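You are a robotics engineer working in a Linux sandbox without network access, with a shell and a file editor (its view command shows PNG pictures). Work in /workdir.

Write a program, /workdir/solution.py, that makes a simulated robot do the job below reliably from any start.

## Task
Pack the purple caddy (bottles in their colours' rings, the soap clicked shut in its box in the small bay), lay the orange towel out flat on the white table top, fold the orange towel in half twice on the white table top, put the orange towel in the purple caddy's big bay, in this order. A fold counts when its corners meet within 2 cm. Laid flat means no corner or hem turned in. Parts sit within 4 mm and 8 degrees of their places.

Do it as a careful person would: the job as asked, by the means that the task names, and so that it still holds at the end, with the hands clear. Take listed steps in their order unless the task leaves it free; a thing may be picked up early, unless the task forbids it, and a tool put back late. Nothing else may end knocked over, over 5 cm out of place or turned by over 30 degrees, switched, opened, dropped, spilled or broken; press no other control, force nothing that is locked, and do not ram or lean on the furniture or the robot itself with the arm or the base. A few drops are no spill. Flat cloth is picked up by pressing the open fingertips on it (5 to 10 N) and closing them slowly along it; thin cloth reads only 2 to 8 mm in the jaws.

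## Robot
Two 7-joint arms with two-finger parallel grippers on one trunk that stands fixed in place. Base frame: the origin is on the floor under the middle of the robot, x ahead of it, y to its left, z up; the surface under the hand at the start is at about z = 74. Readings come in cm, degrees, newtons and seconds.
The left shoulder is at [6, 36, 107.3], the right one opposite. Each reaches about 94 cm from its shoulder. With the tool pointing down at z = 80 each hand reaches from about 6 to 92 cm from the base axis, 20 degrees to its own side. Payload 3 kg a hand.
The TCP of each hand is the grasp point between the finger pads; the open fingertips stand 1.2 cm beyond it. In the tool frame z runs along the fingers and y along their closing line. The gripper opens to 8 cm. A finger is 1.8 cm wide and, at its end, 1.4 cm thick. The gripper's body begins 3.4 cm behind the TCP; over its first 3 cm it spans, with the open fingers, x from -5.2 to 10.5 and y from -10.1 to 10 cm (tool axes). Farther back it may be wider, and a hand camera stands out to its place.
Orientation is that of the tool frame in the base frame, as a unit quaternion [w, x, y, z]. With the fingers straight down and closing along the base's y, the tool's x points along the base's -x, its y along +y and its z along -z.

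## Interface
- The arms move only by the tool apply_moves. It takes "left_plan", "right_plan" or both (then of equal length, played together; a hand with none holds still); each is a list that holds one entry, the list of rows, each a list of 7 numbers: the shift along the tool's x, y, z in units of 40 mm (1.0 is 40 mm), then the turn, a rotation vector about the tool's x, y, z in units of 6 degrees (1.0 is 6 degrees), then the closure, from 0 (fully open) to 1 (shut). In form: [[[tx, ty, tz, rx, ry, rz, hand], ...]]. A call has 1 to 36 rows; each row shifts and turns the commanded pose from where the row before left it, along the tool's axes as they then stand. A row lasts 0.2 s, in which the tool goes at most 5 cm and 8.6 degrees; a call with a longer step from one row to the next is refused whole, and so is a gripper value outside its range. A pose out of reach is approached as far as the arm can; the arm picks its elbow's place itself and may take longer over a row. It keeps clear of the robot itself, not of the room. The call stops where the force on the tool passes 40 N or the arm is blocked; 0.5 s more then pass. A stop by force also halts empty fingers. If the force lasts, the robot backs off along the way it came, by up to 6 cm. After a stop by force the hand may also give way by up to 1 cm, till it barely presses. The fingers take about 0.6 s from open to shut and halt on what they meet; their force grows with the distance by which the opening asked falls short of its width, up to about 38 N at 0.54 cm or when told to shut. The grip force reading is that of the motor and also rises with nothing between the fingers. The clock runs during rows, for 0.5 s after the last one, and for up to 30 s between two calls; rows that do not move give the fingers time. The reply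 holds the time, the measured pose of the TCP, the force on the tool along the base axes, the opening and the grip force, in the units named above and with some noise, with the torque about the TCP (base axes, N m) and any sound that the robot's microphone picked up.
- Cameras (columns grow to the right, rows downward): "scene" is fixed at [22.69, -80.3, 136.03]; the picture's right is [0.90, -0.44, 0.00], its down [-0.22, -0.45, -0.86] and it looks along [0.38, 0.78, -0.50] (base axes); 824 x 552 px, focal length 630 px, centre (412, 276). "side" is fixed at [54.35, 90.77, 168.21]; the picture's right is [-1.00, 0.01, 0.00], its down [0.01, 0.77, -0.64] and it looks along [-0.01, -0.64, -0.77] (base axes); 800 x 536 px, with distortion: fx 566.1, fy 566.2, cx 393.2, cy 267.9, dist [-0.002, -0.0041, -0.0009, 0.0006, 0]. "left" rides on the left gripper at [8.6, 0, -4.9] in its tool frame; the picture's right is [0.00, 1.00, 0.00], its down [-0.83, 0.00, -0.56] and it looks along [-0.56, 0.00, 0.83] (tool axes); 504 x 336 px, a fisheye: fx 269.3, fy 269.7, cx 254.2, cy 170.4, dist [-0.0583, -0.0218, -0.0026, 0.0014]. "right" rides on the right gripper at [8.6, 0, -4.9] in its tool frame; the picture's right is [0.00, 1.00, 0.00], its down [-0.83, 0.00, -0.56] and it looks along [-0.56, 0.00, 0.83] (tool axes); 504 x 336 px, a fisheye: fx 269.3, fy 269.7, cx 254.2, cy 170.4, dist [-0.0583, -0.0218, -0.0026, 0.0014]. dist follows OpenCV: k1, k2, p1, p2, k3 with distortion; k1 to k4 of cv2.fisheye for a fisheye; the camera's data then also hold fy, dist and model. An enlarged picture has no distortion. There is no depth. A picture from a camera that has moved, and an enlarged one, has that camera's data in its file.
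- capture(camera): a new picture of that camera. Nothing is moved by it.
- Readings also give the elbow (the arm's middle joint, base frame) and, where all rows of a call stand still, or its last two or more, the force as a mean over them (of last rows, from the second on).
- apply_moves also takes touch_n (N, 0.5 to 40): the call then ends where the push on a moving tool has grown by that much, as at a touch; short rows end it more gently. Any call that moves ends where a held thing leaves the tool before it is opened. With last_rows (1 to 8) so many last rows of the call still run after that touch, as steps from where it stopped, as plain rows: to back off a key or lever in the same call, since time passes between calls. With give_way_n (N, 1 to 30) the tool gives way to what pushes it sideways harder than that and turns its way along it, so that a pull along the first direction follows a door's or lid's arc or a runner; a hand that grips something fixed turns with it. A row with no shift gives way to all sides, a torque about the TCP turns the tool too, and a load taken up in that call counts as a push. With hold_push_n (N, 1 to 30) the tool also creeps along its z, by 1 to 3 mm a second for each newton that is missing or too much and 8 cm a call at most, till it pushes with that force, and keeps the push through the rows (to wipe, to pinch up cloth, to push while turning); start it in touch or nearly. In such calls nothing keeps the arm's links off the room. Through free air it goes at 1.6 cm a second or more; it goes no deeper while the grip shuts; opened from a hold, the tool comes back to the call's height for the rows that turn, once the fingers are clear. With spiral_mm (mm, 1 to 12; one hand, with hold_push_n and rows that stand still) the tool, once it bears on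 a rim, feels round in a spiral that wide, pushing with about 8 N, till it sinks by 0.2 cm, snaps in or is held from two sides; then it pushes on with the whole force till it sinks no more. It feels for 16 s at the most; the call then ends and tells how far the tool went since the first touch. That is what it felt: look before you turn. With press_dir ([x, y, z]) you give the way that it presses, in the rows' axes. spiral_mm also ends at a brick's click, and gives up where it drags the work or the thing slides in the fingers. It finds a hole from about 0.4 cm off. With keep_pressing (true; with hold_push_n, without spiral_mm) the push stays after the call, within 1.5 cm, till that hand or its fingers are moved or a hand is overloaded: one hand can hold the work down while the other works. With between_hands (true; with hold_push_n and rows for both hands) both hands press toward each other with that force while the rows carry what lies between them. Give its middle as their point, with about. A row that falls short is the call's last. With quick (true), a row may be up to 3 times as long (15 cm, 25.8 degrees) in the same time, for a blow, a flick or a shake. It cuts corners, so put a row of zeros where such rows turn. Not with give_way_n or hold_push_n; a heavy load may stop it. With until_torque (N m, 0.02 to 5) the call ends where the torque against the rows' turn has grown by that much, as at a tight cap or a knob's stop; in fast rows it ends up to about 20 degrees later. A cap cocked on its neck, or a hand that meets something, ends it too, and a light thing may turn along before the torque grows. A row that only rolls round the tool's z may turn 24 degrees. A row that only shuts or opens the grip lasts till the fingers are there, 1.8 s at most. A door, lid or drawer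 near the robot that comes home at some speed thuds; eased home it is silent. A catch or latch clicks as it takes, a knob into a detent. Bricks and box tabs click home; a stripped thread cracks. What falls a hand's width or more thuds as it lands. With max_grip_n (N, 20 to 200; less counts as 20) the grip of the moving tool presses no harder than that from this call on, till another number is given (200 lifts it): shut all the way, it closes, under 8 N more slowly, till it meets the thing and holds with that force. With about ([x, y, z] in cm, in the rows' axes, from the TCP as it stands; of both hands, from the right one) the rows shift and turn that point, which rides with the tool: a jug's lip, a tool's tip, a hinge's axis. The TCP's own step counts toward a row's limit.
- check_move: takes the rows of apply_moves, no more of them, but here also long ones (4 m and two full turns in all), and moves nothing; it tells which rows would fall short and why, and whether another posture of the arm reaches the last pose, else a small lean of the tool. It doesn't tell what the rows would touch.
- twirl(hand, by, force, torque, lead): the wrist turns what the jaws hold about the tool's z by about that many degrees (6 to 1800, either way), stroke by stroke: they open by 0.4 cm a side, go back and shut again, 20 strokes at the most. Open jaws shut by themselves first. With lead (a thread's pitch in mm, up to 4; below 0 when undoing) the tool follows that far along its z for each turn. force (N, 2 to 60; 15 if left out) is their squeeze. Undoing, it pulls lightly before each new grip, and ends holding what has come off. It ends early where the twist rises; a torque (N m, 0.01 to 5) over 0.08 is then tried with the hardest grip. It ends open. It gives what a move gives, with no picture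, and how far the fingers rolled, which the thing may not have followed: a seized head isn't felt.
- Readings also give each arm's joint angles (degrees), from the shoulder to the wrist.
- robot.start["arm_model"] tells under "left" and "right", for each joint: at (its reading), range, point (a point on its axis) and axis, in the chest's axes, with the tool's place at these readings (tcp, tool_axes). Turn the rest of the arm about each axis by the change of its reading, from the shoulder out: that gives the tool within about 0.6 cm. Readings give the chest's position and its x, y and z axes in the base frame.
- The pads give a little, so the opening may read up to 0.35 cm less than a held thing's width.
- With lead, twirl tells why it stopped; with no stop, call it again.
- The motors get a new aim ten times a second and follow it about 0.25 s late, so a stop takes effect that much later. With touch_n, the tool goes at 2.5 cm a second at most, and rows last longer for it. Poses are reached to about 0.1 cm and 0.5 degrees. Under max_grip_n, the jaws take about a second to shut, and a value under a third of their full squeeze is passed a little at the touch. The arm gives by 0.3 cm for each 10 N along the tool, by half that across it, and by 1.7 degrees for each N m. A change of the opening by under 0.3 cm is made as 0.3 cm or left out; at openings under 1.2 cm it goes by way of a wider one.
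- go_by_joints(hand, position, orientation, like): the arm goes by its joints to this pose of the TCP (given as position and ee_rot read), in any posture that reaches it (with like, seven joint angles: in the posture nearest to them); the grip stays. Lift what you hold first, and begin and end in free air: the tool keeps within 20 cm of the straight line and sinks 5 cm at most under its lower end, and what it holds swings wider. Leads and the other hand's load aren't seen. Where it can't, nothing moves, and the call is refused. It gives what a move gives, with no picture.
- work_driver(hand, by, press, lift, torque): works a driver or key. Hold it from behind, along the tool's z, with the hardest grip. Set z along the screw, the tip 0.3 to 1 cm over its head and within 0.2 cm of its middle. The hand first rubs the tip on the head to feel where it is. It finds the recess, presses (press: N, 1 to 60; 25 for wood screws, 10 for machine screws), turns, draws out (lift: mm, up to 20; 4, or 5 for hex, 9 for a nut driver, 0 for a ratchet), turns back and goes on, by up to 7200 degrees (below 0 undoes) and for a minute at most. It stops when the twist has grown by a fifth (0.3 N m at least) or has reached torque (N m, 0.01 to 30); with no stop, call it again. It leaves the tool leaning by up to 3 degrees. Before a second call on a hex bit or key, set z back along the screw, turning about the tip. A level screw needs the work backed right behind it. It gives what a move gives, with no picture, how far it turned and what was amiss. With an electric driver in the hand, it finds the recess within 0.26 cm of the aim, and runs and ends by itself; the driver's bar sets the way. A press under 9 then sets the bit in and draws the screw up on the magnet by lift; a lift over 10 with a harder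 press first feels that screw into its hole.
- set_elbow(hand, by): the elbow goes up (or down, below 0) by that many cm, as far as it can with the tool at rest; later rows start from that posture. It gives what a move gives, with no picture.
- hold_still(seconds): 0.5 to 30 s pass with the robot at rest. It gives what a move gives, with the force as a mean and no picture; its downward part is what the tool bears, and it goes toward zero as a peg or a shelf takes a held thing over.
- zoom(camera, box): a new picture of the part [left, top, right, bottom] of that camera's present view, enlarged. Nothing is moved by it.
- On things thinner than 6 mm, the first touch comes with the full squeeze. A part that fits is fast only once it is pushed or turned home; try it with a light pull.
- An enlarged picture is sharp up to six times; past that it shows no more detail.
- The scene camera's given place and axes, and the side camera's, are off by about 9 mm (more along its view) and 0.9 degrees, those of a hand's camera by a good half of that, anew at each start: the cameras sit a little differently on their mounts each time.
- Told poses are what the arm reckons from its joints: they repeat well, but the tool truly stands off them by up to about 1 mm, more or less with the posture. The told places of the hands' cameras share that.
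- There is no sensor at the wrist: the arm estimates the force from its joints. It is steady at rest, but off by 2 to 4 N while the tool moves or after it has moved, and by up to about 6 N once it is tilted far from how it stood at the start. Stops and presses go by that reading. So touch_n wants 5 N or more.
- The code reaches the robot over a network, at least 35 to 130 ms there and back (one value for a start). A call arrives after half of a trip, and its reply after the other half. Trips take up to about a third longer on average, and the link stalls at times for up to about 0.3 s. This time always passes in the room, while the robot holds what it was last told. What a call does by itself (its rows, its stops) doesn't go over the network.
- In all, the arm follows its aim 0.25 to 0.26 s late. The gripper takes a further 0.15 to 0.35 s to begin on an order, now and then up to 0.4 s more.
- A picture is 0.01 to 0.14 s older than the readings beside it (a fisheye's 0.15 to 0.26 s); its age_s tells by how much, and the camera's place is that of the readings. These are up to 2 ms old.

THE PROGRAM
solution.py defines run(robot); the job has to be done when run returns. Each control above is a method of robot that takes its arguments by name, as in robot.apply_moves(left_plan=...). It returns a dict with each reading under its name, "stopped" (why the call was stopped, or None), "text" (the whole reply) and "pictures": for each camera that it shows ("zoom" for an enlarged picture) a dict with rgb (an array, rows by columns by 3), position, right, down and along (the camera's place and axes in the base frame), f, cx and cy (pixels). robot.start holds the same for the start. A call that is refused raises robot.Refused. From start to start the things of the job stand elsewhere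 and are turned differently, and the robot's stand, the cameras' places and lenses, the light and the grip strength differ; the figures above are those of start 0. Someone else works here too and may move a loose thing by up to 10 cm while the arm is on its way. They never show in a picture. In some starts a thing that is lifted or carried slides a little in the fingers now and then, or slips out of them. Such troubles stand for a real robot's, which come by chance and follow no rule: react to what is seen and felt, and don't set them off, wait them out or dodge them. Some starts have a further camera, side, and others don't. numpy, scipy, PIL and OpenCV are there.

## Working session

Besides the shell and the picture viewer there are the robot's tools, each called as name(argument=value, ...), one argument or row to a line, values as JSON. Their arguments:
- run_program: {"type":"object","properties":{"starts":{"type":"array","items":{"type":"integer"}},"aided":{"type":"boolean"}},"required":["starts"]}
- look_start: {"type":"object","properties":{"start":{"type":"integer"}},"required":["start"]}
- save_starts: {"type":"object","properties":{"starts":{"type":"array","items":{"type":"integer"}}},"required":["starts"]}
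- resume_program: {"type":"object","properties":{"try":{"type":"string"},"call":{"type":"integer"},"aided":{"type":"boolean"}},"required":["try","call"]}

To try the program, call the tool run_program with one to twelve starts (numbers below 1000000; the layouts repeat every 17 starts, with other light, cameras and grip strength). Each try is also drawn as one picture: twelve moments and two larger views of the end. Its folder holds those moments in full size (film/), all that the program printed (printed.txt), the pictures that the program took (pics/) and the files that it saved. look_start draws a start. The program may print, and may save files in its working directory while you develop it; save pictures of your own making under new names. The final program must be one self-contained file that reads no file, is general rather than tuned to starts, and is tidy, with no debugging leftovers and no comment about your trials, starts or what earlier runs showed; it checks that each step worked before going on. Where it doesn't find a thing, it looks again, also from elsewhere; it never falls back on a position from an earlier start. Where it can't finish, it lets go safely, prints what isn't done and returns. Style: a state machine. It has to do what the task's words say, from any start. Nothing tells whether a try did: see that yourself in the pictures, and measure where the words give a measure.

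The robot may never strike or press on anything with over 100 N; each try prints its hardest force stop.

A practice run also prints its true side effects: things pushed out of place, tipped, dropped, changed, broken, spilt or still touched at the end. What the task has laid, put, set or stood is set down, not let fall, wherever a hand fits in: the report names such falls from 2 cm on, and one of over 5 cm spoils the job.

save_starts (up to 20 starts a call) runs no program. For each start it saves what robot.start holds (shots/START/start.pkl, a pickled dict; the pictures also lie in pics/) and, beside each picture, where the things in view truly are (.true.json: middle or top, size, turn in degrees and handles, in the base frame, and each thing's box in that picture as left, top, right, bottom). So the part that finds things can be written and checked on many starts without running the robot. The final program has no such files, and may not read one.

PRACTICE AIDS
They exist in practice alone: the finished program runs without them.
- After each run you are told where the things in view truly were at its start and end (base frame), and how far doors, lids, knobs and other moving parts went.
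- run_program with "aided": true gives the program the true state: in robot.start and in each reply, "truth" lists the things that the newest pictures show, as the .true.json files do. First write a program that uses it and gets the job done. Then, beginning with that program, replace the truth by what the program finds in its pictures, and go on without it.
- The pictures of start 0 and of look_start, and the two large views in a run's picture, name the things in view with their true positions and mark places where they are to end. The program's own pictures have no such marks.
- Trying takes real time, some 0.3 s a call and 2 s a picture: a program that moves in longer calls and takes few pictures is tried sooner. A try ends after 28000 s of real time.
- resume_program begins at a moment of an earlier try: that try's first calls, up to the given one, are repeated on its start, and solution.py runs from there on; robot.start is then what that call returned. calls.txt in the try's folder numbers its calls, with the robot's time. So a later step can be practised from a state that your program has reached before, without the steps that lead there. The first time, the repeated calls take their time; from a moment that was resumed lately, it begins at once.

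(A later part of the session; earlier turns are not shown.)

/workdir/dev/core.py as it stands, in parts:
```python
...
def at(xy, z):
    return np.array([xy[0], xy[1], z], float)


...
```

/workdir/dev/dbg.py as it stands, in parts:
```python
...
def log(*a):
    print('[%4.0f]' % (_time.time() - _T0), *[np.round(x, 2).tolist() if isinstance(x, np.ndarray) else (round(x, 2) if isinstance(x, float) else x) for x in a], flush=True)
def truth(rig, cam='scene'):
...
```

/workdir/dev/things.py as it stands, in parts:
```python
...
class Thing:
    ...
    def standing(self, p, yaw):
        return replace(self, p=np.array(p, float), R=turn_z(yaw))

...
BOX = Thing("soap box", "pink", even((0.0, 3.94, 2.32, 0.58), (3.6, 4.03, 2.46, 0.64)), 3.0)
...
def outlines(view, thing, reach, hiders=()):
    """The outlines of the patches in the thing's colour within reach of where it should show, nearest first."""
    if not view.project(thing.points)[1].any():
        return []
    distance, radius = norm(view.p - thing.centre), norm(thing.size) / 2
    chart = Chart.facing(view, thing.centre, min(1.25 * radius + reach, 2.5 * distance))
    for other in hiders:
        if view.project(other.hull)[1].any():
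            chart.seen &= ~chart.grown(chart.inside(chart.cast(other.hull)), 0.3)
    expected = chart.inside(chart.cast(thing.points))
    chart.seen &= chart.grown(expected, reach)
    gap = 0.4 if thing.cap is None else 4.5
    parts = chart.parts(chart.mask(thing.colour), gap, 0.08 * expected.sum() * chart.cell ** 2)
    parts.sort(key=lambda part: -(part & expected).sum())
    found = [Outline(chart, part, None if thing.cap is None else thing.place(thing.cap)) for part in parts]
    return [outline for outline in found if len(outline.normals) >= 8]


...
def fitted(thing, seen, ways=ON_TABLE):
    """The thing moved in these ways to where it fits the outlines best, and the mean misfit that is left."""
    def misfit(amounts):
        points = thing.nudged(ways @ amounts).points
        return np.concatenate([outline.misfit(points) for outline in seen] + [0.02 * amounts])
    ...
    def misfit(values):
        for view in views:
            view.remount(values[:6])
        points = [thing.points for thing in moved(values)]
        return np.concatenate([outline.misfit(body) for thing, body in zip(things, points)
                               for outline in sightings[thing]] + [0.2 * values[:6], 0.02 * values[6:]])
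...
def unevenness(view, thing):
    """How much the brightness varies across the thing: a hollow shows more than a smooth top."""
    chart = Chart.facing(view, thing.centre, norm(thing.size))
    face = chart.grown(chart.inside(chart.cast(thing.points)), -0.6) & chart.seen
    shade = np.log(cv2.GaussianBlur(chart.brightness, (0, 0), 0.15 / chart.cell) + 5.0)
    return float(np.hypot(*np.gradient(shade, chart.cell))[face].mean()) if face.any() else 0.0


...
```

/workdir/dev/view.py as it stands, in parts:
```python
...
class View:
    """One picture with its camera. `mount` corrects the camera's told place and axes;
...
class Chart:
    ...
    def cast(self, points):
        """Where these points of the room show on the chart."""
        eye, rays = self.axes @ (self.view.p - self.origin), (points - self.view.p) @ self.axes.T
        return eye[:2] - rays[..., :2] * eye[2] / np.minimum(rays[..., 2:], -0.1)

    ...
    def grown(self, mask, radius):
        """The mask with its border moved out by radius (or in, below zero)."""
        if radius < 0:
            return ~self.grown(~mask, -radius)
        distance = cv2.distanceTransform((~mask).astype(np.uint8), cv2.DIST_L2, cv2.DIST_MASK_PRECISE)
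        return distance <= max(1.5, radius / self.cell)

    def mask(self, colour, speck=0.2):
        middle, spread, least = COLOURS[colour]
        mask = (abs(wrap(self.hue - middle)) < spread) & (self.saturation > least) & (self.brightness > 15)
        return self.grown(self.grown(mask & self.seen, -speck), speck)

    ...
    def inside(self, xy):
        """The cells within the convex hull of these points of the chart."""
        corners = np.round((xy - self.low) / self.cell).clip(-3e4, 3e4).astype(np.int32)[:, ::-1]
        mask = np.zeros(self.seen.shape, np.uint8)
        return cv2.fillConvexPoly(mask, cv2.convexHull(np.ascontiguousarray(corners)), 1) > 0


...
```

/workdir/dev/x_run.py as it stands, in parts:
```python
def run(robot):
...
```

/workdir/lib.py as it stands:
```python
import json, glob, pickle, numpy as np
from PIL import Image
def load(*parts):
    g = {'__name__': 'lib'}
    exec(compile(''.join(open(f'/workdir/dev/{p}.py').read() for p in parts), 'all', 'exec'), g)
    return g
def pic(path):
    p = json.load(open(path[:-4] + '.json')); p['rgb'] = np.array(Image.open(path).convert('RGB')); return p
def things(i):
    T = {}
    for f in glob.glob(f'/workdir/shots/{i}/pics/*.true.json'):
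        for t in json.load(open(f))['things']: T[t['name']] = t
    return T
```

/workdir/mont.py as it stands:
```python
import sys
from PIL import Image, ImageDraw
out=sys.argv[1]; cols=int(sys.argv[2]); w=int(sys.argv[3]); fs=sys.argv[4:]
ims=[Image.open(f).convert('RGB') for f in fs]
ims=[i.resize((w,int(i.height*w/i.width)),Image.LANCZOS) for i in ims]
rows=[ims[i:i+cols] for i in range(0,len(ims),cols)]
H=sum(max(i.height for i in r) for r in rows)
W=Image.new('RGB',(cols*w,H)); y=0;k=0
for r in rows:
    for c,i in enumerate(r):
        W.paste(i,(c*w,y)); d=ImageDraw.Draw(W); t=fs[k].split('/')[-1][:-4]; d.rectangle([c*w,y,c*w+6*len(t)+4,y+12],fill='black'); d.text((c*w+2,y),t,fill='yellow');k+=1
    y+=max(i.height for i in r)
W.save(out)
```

```bash
cd /workdir && for s in 0 3 15; do echo == $s; grep -v "^\[ *[0-9]*\] {" runs/024_start$s/printed.txt | cut -c1-230; done
```

```text
== 0
[  20]   caddy [58.06, -19.48, 74.0] -0.57 rings 0.14
[  20]   caddy [58.06, -19.48, 74.0] -0.57 rings 0.81
[  20]   caddy [58.06, -19.48, 74.0] 179.43 rings 0.0
[  20]   caddy [58.06, -19.48, 74.0] 179.43 rings 0.0
[  21]   found pink [(array([48.25837395, 44.51045167, 74.        ]), -79.60221949798213, 0.2947530448436737), (array([59.82988308, 36.15851576, 74.        ]), -0.17411329414036814, 0.09890700876712799)]
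[  21]   found green [(array([38.86063407, 53.70391564, 74.        ]), -1.027379199286914, 0.32629698514938354)]
[  21]   found red [(array([40.1828633, 32.1717729, 74.       ]), 0.6280222850399654, 0.1569271683692932)]
[  21]   found yellow [(array([58.45519389, 49.44246593, 74.        ]), 11.307105497295236, 0.11299063265323639)]
[  42] mount right [-0.35, 0.65, -0.89, 0.36, -0.12, 0.02] misfit 0.03 [5, 1, 2, 0, 2, 2]
[  67] mount left [0.32, -0.06, 0.75, -0.56, 0.2, 0.13] misfit 0.04 [2, 5, 5, 3, 4, 4]
[  67] table [-24.58, -13.54] [45.02, 79.26] {'red': array([-16.37,  -8.02,   0.5 ]), 'green': array([-16.38,  -1.87,   0.5 ])}
[  67]    error caddy survey [0.13, -0.07, 0.0] yaw 0.02 true tilt 0 at [58.0, -20.0, 76.9]
[  67]    error soap box survey [-0.06, 0.05, 0.0] yaw -0.16 true tilt 0 at [48.9, 44.8, 75.8]
[  67]    error lid survey [-0.07, 0.1, 0.0] yaw 0.44 true tilt 0 at [60.2, 36.6, 75.3]
[  67]    error green bottle survey [-0.07, 0.13, 0.0] yaw 0.0 true tilt 0 at [39.5, 53.9, 79.5]
[  67]    error red bottle survey [-0.05, 0.03, 0.0] yaw 0.0 true tilt 0 at [40.2, 32.2, 79.5]
[  67]    error soap survey [-0.04, 0.05, 0.0] yaw 0.19 true tilt 0 at [59.1, 49.7, 75.7]
[  67] take red bottle left pitch 0.0 score 4.94 [40.15, 32.23, 82.15] -52.65 -> [41.77, -28.09, 82.65] -105.0
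[  73]    follow red bottle whole 1.0 misfit 0.08 moved [0.14, -0.07, 0.0]
[  73]    error red bottle before the grip [0.09, -0.04, 0.0] yaw 0.0 true tilt 0 at [40.2, 32.2, 79.5]
[  79] gripped 88.2 l [40.27, 32.19, 82.18] F[0.4, -0.7, 0.5] w3.92 J[-19, 2, 24, 166, -4, 12, -44]  None
[  87]    in hand 22 misfit 0.05 shift [-0.18, -0.15, 0.81] turn [0.0, 5.96, -0.0]
[  87]    error red bottle load as gripped [0.05, -0.05, 0.04] yaw 0.0 true tilt 0 at [40.7, -30.9, 90.8]
[  87]    error red bottle load as seen [-0.29, -0.73, -0.8] yaw 0.0 true tilt 0 at [40.7, -30.9, 90.8]
[  87]    ring [-0.15, 0.1, 0.0] 0.95
[  87]    error caddy by ring [-0.02, 0.03, 0.0] yaw 0.02 true tilt 0 at [58.0, -20.0, 76.9]
[  93] lowered 102.5 l [42.11, -26.99, 83.03] F[0.7, -0.6, -1.2] w3.92 J[31, 54, 36, 85, -33, 48, -29]  None
[  93]    stays high by -0.39
[  97] take green bottle left pitch 10.0 score 4.65 [39.43, 54.03, 82.15] 73.86 -> [41.6, -21.84, 82.65] -105.0
[ 103]    follow green bottle whole 1.0 misfit 0.04 moved [-0.04, 0.0, 0.0]
[ 103]    error green bottle before the grip [-0.11, 0.13, 0.0] yaw 0.0 true tilt 0 at [39.5, 53.9, 79.5]
[ 109] gripped 121.5 l [39.42, 54.02, 82.13] F[0.7, -0.3, 2.5] w3.9 J[-37, 7, 3, 160, -48, 9, 86]  None
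[ 119]    in hand 22 misfit 0.01 shift [-0.02, -0.12, 0.37] turn [-0.0, -0.62, 0.0]
[ 119]    error green bottle load as gripped [0.06, -0.06, 0.05] yaw 0.0 true tilt 0 at [40.7, -24.7, 90.9]
[ 119]    error green bottle load as seen [-0.06, -0.05, -0.31] yaw 0.0 true tilt 0 at [40.7, -24.7, 90.9]
[ 119]    ring [0.2, 0.45, 0.0] 0.98
[ 119]    error caddy by ring [-0.02, 0.18, 0.0] yaw 0.02 true tilt 0 at [58.2, -19.7, 76.9]
[ 125] lowered 137.3 l [41.89, -21.46, 82.63] F[0.8, -0.7, 0.0] w3.9 J[26, 45, 34, 102, -27, 36, -34]  None
[ 125]    stays high by -0.36
[ 128] take soap left pitch 0.0 score 5.35 [59.06, 49.75, 77.25] 12.19 -> [48.84, 44.85, 78.45] -79.16
[ 134]    follow soap whole 1.0 misfit 0.02 moved [-0.02, 0.01, 0.0]
[ 134]    error soap before the grip [-0.06, 0.06, 0.0] yaw 0.32 true tilt 0 at [59.1, 49.7, 75.7]
[ 138] gripped 154.8 l [59.01, 49.81, 77.23] F[0.7, -1.0, 0.4] w3.55 J[-20, 31, 5, 126, -6, 23, 2]  None
[ 145]    in hand 19 misfit 0.0 shift [-0.1, 0.03, 0.17] turn [-0.0, -0.65, 0.0]
[ 145]    error soap load as gripped [-0.12, 0.09, 0.01] yaw -0.41 true tilt 0 at [49.4, 41.8, 87.7]
[ 145]    error soap load as seen [-0.08, 0.01, -0.16] yaw -0.41 true tilt 0 at [49.4, 41.8, 87.7]
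[ 145]    follow soap box whole 1.0 misfit 0.06 moved [-0.02, 0.11, 0.0]
[ 145]    error soap box as target [-0.08, 0.16, 0.0] yaw -0.15 true tilt 0 at [48.9, 44.8, 75.8]
[ 153] lowered 168.5 l [48.72, 45.08, 78.83] F[-0.9, -2.0, 3.1] w3.55 J[-31, 19, 15, 147, -22, 16, -75]  None
[ 153]    stays high by -0.17
[ 156]    placed soap 48 0.13 [-0.07, -0.04, 0.0] -0.74
[ 156]    error soap placed [-0.05, -0.08, 0.0] yaw 0.11 true tilt 0 at [48.8, 45.0, 76.9]
[ 156]    error soap goal [0.02, -0.04, 0.0] yaw 0.85 true tilt 0 at [48.8, 45.0, 76.9]
[ 156] take lid left pitch 0.0 score 5.34 [60.13, 36.7, 76.2] -0.56 -> [48.82, 44.96, 79.4] -79.15
[ 162]    follow lid whole 1.0 misfit 0.04 moved [0.0, 0.0, 0.0]
[ 162]    error lid before the grip [-0.07, 0.11, 0.0] yaw 0.34 true tilt 0 at [60.2, 36.6, 75.3]
[ 167] gripped 185.3 l [60.17, 36.66, 76.24] F[0.8, -0.3, -0.2] w5.62 J[-19, 34, 16, 126, -23, 23, 15]  None
[ 177]    in hand 18 misfit 0.01 shift [0.12, -0.1, -0.13] turn [0.0, 0.2, -0.0]
[ 177]    error lid load as gripped [0.08, 0.06, -0.06] yaw -0.26 true tilt 0 at [49.3, 42.1, 89.3]
[ 177]    error lid load as seen [-0.04, 0.15, 0.07] yaw -0.26 true tilt 0 at [49.3, 42.1, 89.3]
[ 177]    follow soap box whole 1.0 misfit 0.29 moved [-0.05, 0.06, 0.0]
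[ 178]    follow soap box whole 1.0 misfit 0.29 moved [-0.02, 0.06, 0.0]
[ 178] SETBACK the soap box is not where it was 192.1 l [49.34, 42.11, 90.18] F[0.9, -0.4, 0.4] w5.62 J[-48, -2, 40, 149, 2, 32, -89] r [17.99, -70.03, 109.96] F[0.2, 1.6, -0.4] w8.0 J[-36, -40, -30, 147, -20, 71, -23]  None
== 3
[  16]   caddy [72.87, -45.1, 74.0] -0.7 rings 0.31
[  16]   caddy [72.87, -45.1, 74.0] -0.7 rings 0.86
[  16]   caddy [72.87, -45.1, 74.0] 179.3 rings 0.0
[  16]   caddy [72.87, -45.1, 74.0] 179.3 rings 0.0
[  17]   found green [(array([54.78456816, 26.58596563, 74.        ]), 1.875649512752727, 0.2022797018289566)]
[  18]   found pink [(array([73.44083875, 22.74644443, 74.        ]), -35.24553183892267, 0.26492932438850403), (array([86.1417683 , 10.36927637, 74.        ]), 32.0413257599683, 0.11990143358707428)]
[  18]   found red [(array([56.25016056, 16.37340817, 74.        ]), 7.37456806554632, 0.1915251463651657)]
[  18]   found yellow [(array([58.79561244,  8.27065256, 74.        ]), 109.18986708547493, 0.18286272883415222)]
[  41] mount right [0.02, -0.13, 0.66, -0.32, 0.09, -0.49] misfit 0.03 [5, 0, 1, 1, 1, 3]
[  66] mount left [0.05, -0.03, 0.59, 0.22, 0.48, 0.24] misfit 0.04 [2, 5, 5, 4, 5, 5]
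[  66] table [-24.88, -13.54] [45.32, 78.96] {'red': array([-16.37,  -8.02,   0.5 ]), 'green': array([-16.38,  -1.87,   0.5 ])}
[  66]    error caddy survey [0.27, 0.0, 0.0] yaw 0.02 true tilt 0 at [73.0, -45.0, 76.9]
[  66]    error green bottle survey [-0.12, 0.09, 0.0] yaw 0.0 true tilt 0 at [54.7, 26.7, 79.5]
[  66]    error soap box survey [-0.1, 0.01, 0.0] yaw 0.29 true tilt 0 at [73.4, 23.1, 75.8]
[  66]    error lid survey [0.07, -0.02, 0.0] yaw 0.2 true tilt 0 at [85.7, 10.8, 75.3]
[  66]    error red bottle survey [-0.09, -0.0, 0.0] yaw 0.0 true tilt 0 at [56.0, 16.6, 79.5]
[  66]    error soap survey [-0.1, 0.01, 0.0] yaw -0.15 true tilt 0 at [58.6, 8.7, 75.7]
[  66] take red bottle right pitch 0.0 score 5.45 [55.91, 16.6, 82.15] 94.69 -> [56.9, -53.02, 82.65] 30.0
[  81]    follow red bottle whole 1.0 misfit 0.04 moved [0.02, 0.04, 0.0]
[  81]    error red bottle before the grip [-0.07, 0.04, 0.0] yaw 0.0 true tilt 0 at [56.0, 16.6, 79.5]
[  86] gripped 103.8 r [55.92, 16.64, 82.2] F[-2.0, -0.4, -1.1] w3.9 J[20, 56, 35, 80, -36, 55, -30]  None
[  94]    in hand 23 misfit 0.01 shift [-0.23, 0.02, 0.5] turn [0.0, 3.45, -0.0]
[  94]    error red bottle load as gripped [0.04, 0.08, 0.01] yaw 0.0 true tilt 0 at [59.4, -51.7, 90.8]
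[  94]    error red bottle load as seen [0.51, 0.37, -0.5] yaw 0.0 true tilt 0 at [59.4, -51.7, 90.8]
[  94]    ring [-0.3, -0.05, 0.0] 0.98
[  94]    error caddy by ring [-0.03, -0.05, 0.0] yaw 0.02 true tilt 0 at [73.0, -45.0, 76.9]
[ 102] lowered 119.4 r [55.93, -53.4, 82.86] F[0.9, 0.7, -1.6] w3.9 J[-42, 22, 21, 133, -12, 24, -42]  None
[ 102]    stays high by -0.31
[ 105] take green bottle right pitch 20.0 score 4.04 [54.58, 26.79, 82.15] 91.07 -> [56.59, -46.92, 82.65] -60.0
[ 112]    follow green bottle whole 1.0 misfit 0.04 moved [0.07, -0.09, 0.0]
[ 112]    error green bottle before the grip [-0.06, 0.0, 0.0] yaw 0.0 true tilt 0 at [54.7, 26.7, 79.5]
[ 117] gripped 136.8 r [54.64, 26.74, 82.16] F[-0.1, -1.7, 0.6] w3.9 J[25, 64, 36, 73, -27, 38, -32]  None
[ 133]    in hand 23 misfit 0.01 shift [-0.19, 0.11, 0.14] turn [-0.0, -1.14, -0.0]
[ 133]    error green bottle load as gripped [0.01, 0.05, 0.0] yaw 0.0 true tilt 0 at [58.0, -49.6, 90.8]
[ 133]    error green bottle load as seen [0.16, 0.01, -0.07] yaw 0.0 true tilt 0 at [58.0, -49.6, 90.8]
[ 133]    ring [-0.1, 0.1, 0.0] 0.57
[ 133]    error caddy by ring [0.07, 0.15, 0.0] yaw 0.02 true tilt 0 at [72.8, -45.1, 76.9]
[ 138] lowered 151.9 r [56.43, -46.85, 82.67] F[-1.8, -1.9, 4.0] w3.9 J[-7, 19, -7, 137, -51, 15, 95]  None
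[ 138]    stays high by -0.06
[ 142] take soap left pitch 0.0 score 5.41 [58.5, 8.71, 77.25] -72.15 -> [73.3, 23.11, 78.45] -34.71
[ 152]    follow soap whole 1.0 misfit 0.03 moved [0.01, 0.1, 0.0]
[ 152]    error soap before the grip [-0.09, 0.11, 0.0] yaw 0.1 true tilt 0 at [58.6, 8.7, 75.7]
[ 157] gripped 175.4 l [58.49, 8.82, 77.27] F[-0.6, -2.5, 2.3] w3.55 J[-113, -46, 141, 114, 47, 38, -75]  None
[ 163]    in hand 19 misfit 0.0 shift [-0.1, -0.01, 0.12] turn [-0.0, -0.35, -0.0]
[ 163]    error soap load as gripped [-0.05, 0.15, 0.04] yaw -0.0 true tilt 0 at [75.9, 21.2, 87.8]
[ 163]    error soap load as seen [0.03, 0.1, -0.08] yaw -0.0 true tilt 0 at [75.9, 21.2, 87.8]
[ 163]    follow soap box whole 1.0 misfit 0.06 moved [-0.05, 0.13, 0.0]
[ 163]    error soap box as target [-0.15, 0.14, 0.0] yaw 0.26 true tilt 0 at [73.4, 23.1, 75.8]
[ 169] lowered 186.4 l [73.16, 23.2, 78.78] F[0.1, -1.8, 0.9] w3.55 J[-132, -59, 135, 91, 50, 53, -50]  None
[ 169]    stays high by -0.21
[ 173]    placed soap 48 0.13 [0.1, -0.1, 0.0] -0.25
[ 173]    error soap placed [0.05, -0.07, 0.0] yaw -0.99 true tilt 0 at [73.3, 23.2, 76.9]
[ 173]    error soap goal [-0.05, 0.04, 0.0] yaw -0.74 true tilt 0 at [73.3, 23.2, 76.9]
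[ 173] take lid left pitch -40.0 score -0.9 [85.77, 10.78, 76.2] -148.8 -> [54.38, 1.46, 76.2] -90.0
[ 187]    follow lid whole 0.48 misfit 0.02 moved [0.04, 0.01, 0.0]
[ 187]    error lid before the grip [0.11, -0.01, 0.0] yaw 0.37 true tilt 0 at [85.7, 10.8, 75.3]
[ 195] gripped 210.9 l [85.85, 10.87, 76.23] F[-0.2, -1.7, 0.5] w5.65 J[23, 74, -3, 53, -49, 38, -91]  None
[ 209]    in hand 23 misfit 0.01 shift [-0.01, -0.04, -0.02] turn [-0.0, -0.57, -0.0]
[ 209]    error lid load as gripped [0.02, 0.06, -0.05] yaw -0.14 true tilt 0 at [54.4, 1.3, 79.3]
[ 209]    error lid load as seen [-0.02, 0.05, -0.04] yaw -0.14 true tilt 0 at [54.4, 1.3, 79.3]
[ 216] lowered 222.7 l [54.41, 1.51, 76.26] F[0.9, 1.1, 0.8] w5.65 J[45, 51, -2, 89, -28, 72, -30]  stopped in row 5 (left hand): the force on the tool changed by as much as was asked; the c
[ 219] take lid left pitch 0.0 score 5.41 [54.41, 1.43, 76.24] -90.22 -> [73.25, 23.24, 79.4] -34.74
[ 224]    follow lid whole 1.0 misfit 0.05 moved [-0.16, 0.05, 0.0]
[ 224]    error lid before the grip [-0.04, 0.08, 0.04] yaw -0.58 true tilt 0 at [54.3, 1.4, 75.3]
[ 232] gripped 236.4 l [54.24, 1.41, 76.2] F[-0.7, -0.1, -0.7] w5.62 J[31, 38, 4, 115, -6, 28, -51]  None
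[ 242]    in hand 17 misfit 0.01 shift [0.08, 0.06, -0.07] turn [0.0, 1.07, -0.0]
[ 242]    error lid load as gripped [-0.02, 0.12, 0.05] yaw 0.24 true tilt 0 at [75.6, 21.5, 89.4]
[ 242]    error lid load as seen [-0.03, 0.2, 0.12] yaw 0.24 true tilt 0 at [75.6, 21.5, 89.4]
[ 242]    follow soap box whole 1.0 misfit 0.3 moved [0.04, 0.14, 0.0]
[ 242]    follow soap box whole 1.0 misfit 0.29 moved [0.04, 0.14, 0.0]
[ 242] SETBACK the soap box is not where it was 241.5 l [75.63, 21.56, 90.31] F[0.7, -0.3, -1.1] w5.62 J[19, 40, -9, 86, 7, 55, -27] r [17.93, -69.96, 109.95] F[-1.5, 0.2, -0.5] w8.0 J[-23, -47, -40, 146, -29, 75, -14]  None
== 15
[  16]   caddy [47.35, -39.61, 74.0] -1.1 rings 0.11
[  16]   caddy [47.35, -39.61, 74.0] -1.1 rings 0.8
[  17]   caddy [47.35, -39.61, 74.0] 178.9 rings 0.0
[  17]   caddy [47.35, -39.61, 74.0] 178.9 rings 0.0
[  17]   found red [(array([29.28157796, 19.30902952, 74.        ]), -0.07572034552958941, 0.18129241466522217)]
[  17]   found yellow [(array([66.60146594, 23.40852822, 74.        ]), -17.617643366629874, 0.1489601582288742)]
[  18]   found green [(array([27.09252585, 28.32983708, 74.        ]), 2.184209432770268, 0.32912909984588623)]
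[  19]   found pink [(array([50.95550353, 28.42299326, 74.        ]), 167.81697790361216, 0.26648423075675964), (array([57.31670307, 16.02057785, 74.        ]), 83.39008925187171, 0.05962762609124184)]
[  46] mount right [-0.49, 0.55, -0.36, -0.59, 0.18, -0.79] misfit 0.04 [5, 1, 2, 0, 1, 2]
[  70] mount left [-0.12, 0.11, -0.0, -0.3, 0.25, 0.56] misfit 0.04 [2, 4, 4, 4, 5, 4]
[  70] table [-24.6, -13.58] [45.3, 78.92] {'red': array([-16.37,  -8.02,   0.5 ]), 'green': array([-16.38,  -1.87,   0.5 ])}
[  70]    error caddy survey [0.18, -0.08, 0.0] yaw -0.12 true tilt 0 at [48.0, -40.0, 76.9]
[  70]    error red bottle survey [-0.17, 0.03, 0.0] yaw 0.0 true tilt 0 at [29.6, 18.4, 79.5]
[  70]    error soap survey [0.02, -0.02, 0.0] yaw -0.29 true tilt 0 at [67.0, 23.4, 75.7]
[  70]    error green bottle survey [-0.03, 0.11, 0.0] yaw 0.0 true tilt 0 at [27.6, 28.4, 79.5]
[  70]    error soap box survey [-0.05, -0.02, 0.0] yaw -0.56 true tilt 0 at [51.3, 28.7, 75.8]
[  70]    error lid survey [0.02, -0.02, 0.0] yaw -0.12 true tilt 0 at [57.6, 16.2, 75.3]
[  70] take red bottle right pitch 20.0 score 4.02 [29.43, 18.43, 82.15] 140.24 -> [31.79, -48.06, 82.65] 120.0
[  85]    follow red bottle whole 1.0 misfit 0.03 moved [0.15, -0.06, 0.0]
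[  85]    error red bottle before the grip [-0.02, -0.03, 0.0] yaw 0.0 true tilt 0 at [29.6, 18.4, 79.5]
[  90] gripped 100.6 r [29.5, 18.33, 82.15] F[0.8, -1.2, -0.4] w3.92 J[42, 31, 22, 120, 18, 28, -95]  None
[  99]    in hand 21 misfit 0.03 shift [0.07, 0.02, -0.1] turn [0.0, 0.03, 0.0]
[  99]    error red bottle load as gripped [0.08, 0.04, -0.04] yaw 0.0 true tilt 0 at [30.2, -45.5, 90.9]
[  99]    error red bottle load as seen [0.1, -0.06, 0.03] yaw 0.0 true tilt 0 at [30.2, -45.5, 90.9]
[  99]    ring [-0.1, -0.1, 0.0] 0.58
[  99]    error caddy by ring [0.08, -0.18, 0.0] yaw -0.12 true tilt 0 at [48.0, -40.0, 76.9]
[ 105] lowered 115.1 r [31.58, -48.09, 82.63] F[-0.8, -1.3, 0.2] w3.92 J[-6, -3, -23, 165, 16, 35, -163]  stopped in row 11 (right hand): the force on the tool changed by as much as was asked; the
[ 105]    stays high by 0.05
[ 110] take green bottle right pitch -40.0 score 2.61 [27.57, 28.51, 82.15] -31.11 -> [31.69, -42.01, 82.65] 45.0
[ 120]    follow green bottle whole 1.0 misfit 0.04 moved [0.13, -0.27, 0.0]
[ 120]    error green bottle before the grip [0.1, -0.16, 0.0] yaw 0.0 true tilt 0 at [27.6, 28.4, 79.5]
[ 125] gripped 133.9 r [27.65, 28.23, 82.14] F[0.7, -1.9, -1.0] w3.88 J[49, 45, 18, 97, 40, 45, 62]  None
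[ 134] SETBACK the green bottle is no longer in the fingers 142.0 l [17.99, 70.06, 109.93] F[-1.2, 0.0, 0.7] w8.01 J[-45, -38, -22, 147, -14, 69, -28] r [33.9, -39.96, 93.66] F[1.1, -0.5, -2.4] w3.88 J[12, -14, -6, 156, -25, 73, -
```

```bash
cd /workdir && for s in 0 3 15; do ls runs/024_start$s/pics/*.png | xargs -n1 basename | tr '\n' ' '; echo; done; python3 - <<'E'
import glob,subprocess
f=[]
for s,idx in ((0,[-11,-9,-7,-4]),(3,[-13,-11,-7,-4]),(15,[-7,-6,-5,-4])):
    L=sorted(glob.glob(f'runs/024_start{s}/pics/*.png')); f+=[L[i] for i in idx]
subprocess.run(['python3','mont.py','/tmp/m.png','4','400']+f)
E
```

```text
000_left.png 000_right.png 000_scene.png 000_side.png 003_left.png 007_left.png 011_right.png 014_right.png 021_right.png 025_right.png 029_right.png 037_left.png 041_left.png 045_left.png 049_left.png 060_left.png 070_left.png 074_left.png 085_left.png 095_left.png 099_left.png 109_left.png 119_left.png 123_left.png 133_left.png 134_left.png 135_right.png 136_scene.png 
000_left.png 000_right.png 000_scene.png 000_side.png 003_left.png 007_left.png 011_right.png 014_right.png 021_right.png 025_right.png 029_right.png 037_left.png 041_left.png 045_left.png 055_right.png 066_right.png 076_right.png 080_right.png 090_right.png 100_right.png 107_left.png 117_left.png 126_left.png 134_left.png 144_left.png 155_left.png 165_left.png 166_left.png 167_right.png 168_scene.png 
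000_left.png 000_right.png 000_scene.png 000_side.png 003_left.png 007_left.png 011_right.png 014_right.png 021_right.png 025_right.png 029_right.png 037_left.png 041_left.png 045_left.png 055_right.png 066_right.png 076_right.png 080_right.png 091_right.png 092_left.png 093_right.png 094_scene.png 
```

View /tmp/m.png

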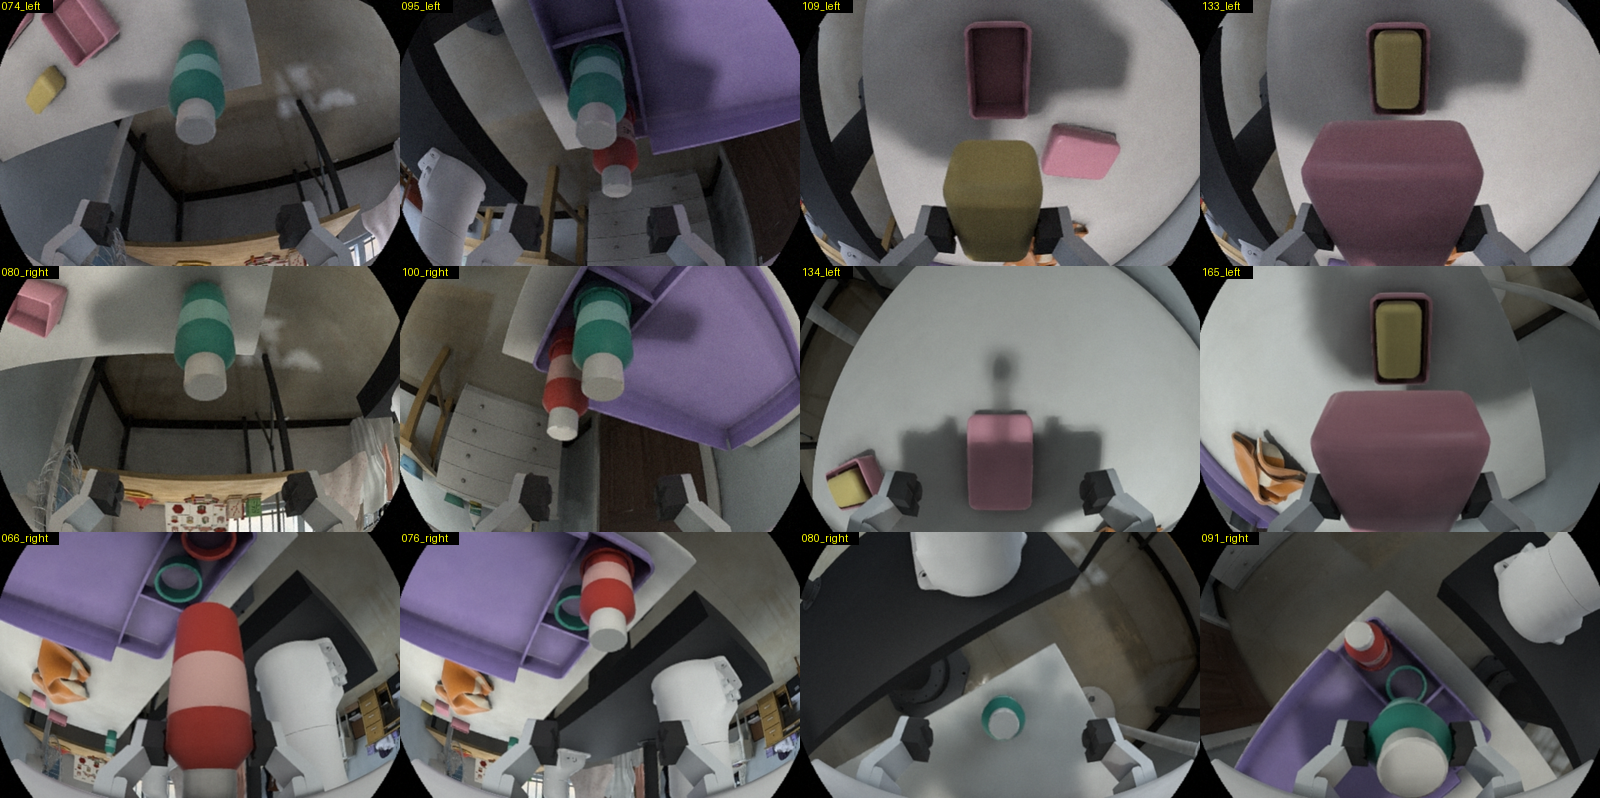

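```bash
cd /workdir && python3 - <<'E'
def sub(f,a,b,n=1):
    s=open(f).read(); assert a in s,(f,a); open(f,'w').write(s.replace(a,b))
sub('dev/things.py','''    gap = 0.4 if thing.cap is None else 4.5
    parts = chart.parts(chart.mask(thing.colour), gap,''','''    gap = 0.7 if thing.cap is None else 4.5
    parts = chart.parts(chart.mask(thing.colour, 0.0), gap,''')
sub('dev/view.py','''        return self.grown(self.grown(mask & self.seen, -speck), speck)''','''        return self.grown(~self.grown(~(mask & self.seen), speck), speck)''')
sub('dev/view.py','''        """The mask with its border moved out by radius (or in, below zero)."""
        if radius < 0:
            return ~self.grown(~mask, -radius)
''','''        """The mask with its border moved out by that radius, and by one cell at least."""
''')
sub('dev/things.py','chart.grown(chart.inside(chart.cast(thing.points)), -0.6) & chart.seen','~chart.grown(~chart.inside(chart.cast(thing.points)), 0.6) & chart.seen')
sub('dev/view.py','max(1.5, radius / self.cell)','max(1.2, radius / self.cell)')
sub('dev/dbg.py',"""    print('[%4.0f]' % (_time.time() - _T0), *[np.round(x, 2).tolist() if isinstance(x, np.ndarray) else (round(x, 2) if isinstance(x, float) else x) for x in a], flush=True)""",
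"""    print('[%4.0f]' % (_time.time() - _T0), *[_r(x) for x in a], flush=True, file=_LOG)
_LOG = open('log.txt', 'a') if __name__ != 'lib' else None
def _r(x):
    if isinstance(x, np.ndarray): return np.round(x, 2).tolist()
    if isinstance(x, (list, tuple)): return [_r(y) for y in x]
    return round(float(x), 2) if isinstance(x, (float, np.floating)) else x""")
E
cat > /tmp/t5.py <<'E'
import sys,time; sys.path.insert(0,'/workdir')
from lib import *
g=load('core','view','things','plan','world','dbg'); globals().update(g)
np.set_printoptions(precision=2,suppress=True,linewidth=200)
for f,m,p,yaw in (('024_start0/pics/133_left.png',[0.32,-0.06,0.75,-0.56,0.2,0.13],[48.9,44.8],101),('024_start3/pics/165_left.png',[0.05,-0.03,0.59,0.22,0.48,0.24],[73.5,23.2],-35)):
    v=View(pic('runs/'+f),np.array(m),5.6); b=BOX.standing(at(p,74),yaw)
    o=outlines(v,b,1.5)[:1]; t,e=fitted(b,o); print(len(o[0].normals),e,t.p-b.p,t.yaw-b.yaw); print(o[0].misfit(t.points))
E
python3 /tmp/t5.py; python3 /tmp/t1.py | grep -v whole
```

```text
22 0.014675009268872406 [-0.08  0.22  0.  ] -0.007796854588747237
[-0.03 -0.02 -0.01 -0.    0.01  0.01 -0.   -0.02  0.01  0.06 -0.03  0.02 -0.   -0.    0.01  0.   -0.   -0.01 -0.01 -0.01 -0.01 -0.01]
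23 0.02406712764028005 [-0.21  0.16  0.  ] 0.14576696352703067
[-0.06 -0.04 -0.03 -0.02 -0.01  0.02  0.   -0.01 -0.02 -0.    0.05  0.03  0.05  0.01 -0.02  0.    0.01  0.   -0.01 -0.02 -0.03 -0.05 -0.05]
3_start0 left 4 [4, 3, 3, 4, 4] [ 0.36 -0.16  0.83 -0.76  0.23 -0.25] [ 0.11 -0.14  0.   -0.21 -0.05 -0.49] e 0.033 t 0.6
       [-0.05 -0.16  0.  ] [-0.18  0.02  0.  ] [-0.12  0.1   0.68] [-0.1   0.02  0.36] [-0.05  0.19  0.69]
3_start0 right 6 [6] [-0.24  0.74 -0.89  0.44 -0.21 -0.2 ] [ 0.08 -0.12  0.07 -0.28 -0.09 -0.07] e 0.025 t 0.6
       [ 0.09 -0.03  0.18]
_start10 left 4 [3, 4, 4, 4, 4] [-0.21  0.31  0.14 -0.17 -0.28  0.11] [ 0.1   0.06  0.09  0.1  -0.18  0.14] e 0.038 t 0.6
       [ 0.06 -0.01 -0.  ] [ 0.03  0.08 -0.  ] [0.09 0.07 0.31] [ 0.14  0.04 -0.84] [ 0.07  0.06 -0.83]
_start10 right 6 [4] [ 0.41  0.45 -0.62 -0.13  0.19  0.23] [ 0.12 -0.35  0.   -0.58 -0.15  0.05] e 0.029 t 0.4
       [ 0.02  0.1  -0.07]
_start18 left 4 [4, 4, 2, 4, 4] [-0.29  0.03 -0.07  0.07  0.12 -1.01] [ 0.08 -0.06 -0.12 -0.14  0.03 -0.69] e 0.041 t 0.4
       [-0.14  0.03  0.  ] [-0.17 -0.12  0.  ] [-0.03  0.31  0.75] [-0.02  0.1   0.45] [ 0.01 -0.14  0.88]
_start18 right 6 [6] [-0.04  0.29 -1.13  0.34  0.03  0.09] [ 0.03  0.04  0.    0.   -0.01  0.02] e 0.025 t 0.6
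       [ 0.03  0.01 -0.08]
_start21 left 4 [4, 4, 4, 4, 3] [-0.15 -0.25 -0.39 -0.87 -0.49  0.04] [ 0.1  -0.19 -0.09 -0.35 -0.25  0.47] e 0.039 t 0.6
       [-0.25  0.12  0.  ] [-0.07  0.2  -0.  ] [-0.03  0.09 -0.83] [ 0.07 -0.06 -0.76] [-0.04 -0.11 -0.8 ]
_start21 right 6 [6] [0.24 0.62 0.09 0.39 0.26 0.48] [ 0.06 -0.1   0.08 -0.22 -0.09  0.05] e 0.028 t 0.6
       [ 0.13 -0.01 -0.05]
3_start3 left 4 [4, 3, 4, 4, 3] [-0.06 -0.16  0.56 -0.02  0.69  0.2 ] [-0.18 -0.23 -0.07 -0.41  0.31 -0.07] e 0.039 t 0.6
       [-0.19 -0.02 -0.  ] [-0.14  0.05  0.  ] [-0.08 -0.01  0.08] [-0.13  0.03 -0.01] [0.12 0.01 0.18]
3_start3 right 6 [3] [-0.17 -0.12  0.52 -0.24  0.09 -0.16] [-0.09 -0.29 -0.07 -0.49 -0.05  0.34] e 0.025 t 0.6
       [ 0.31 -0.18 -0.17]
_start41 left 4 [4, 3, 4, 4, 4] [ 0.23 -0.35 -0.3  -0.71  0.4  -0.56] [-0.03 -0.08 -0.11 -0.27  0.14 -0.38] e 0.037 t 0.5
       [-0.19 -0.03 -0.  ] [0.24 0.12 0.  ] [-0.01 -0.16  0.49] [-0.   -0.11 -0.27] [ 0.08 -0.01  0.91]
_start41 right 6 [6] [ 0.04  0.48 -0.29  0.12  0.4  -0.68] [ 0.13  0.09 -0.05  0.13 -0.25  0.26] e 0.025 t 0.6
       [-0.05 -0.11 -0.25]
```

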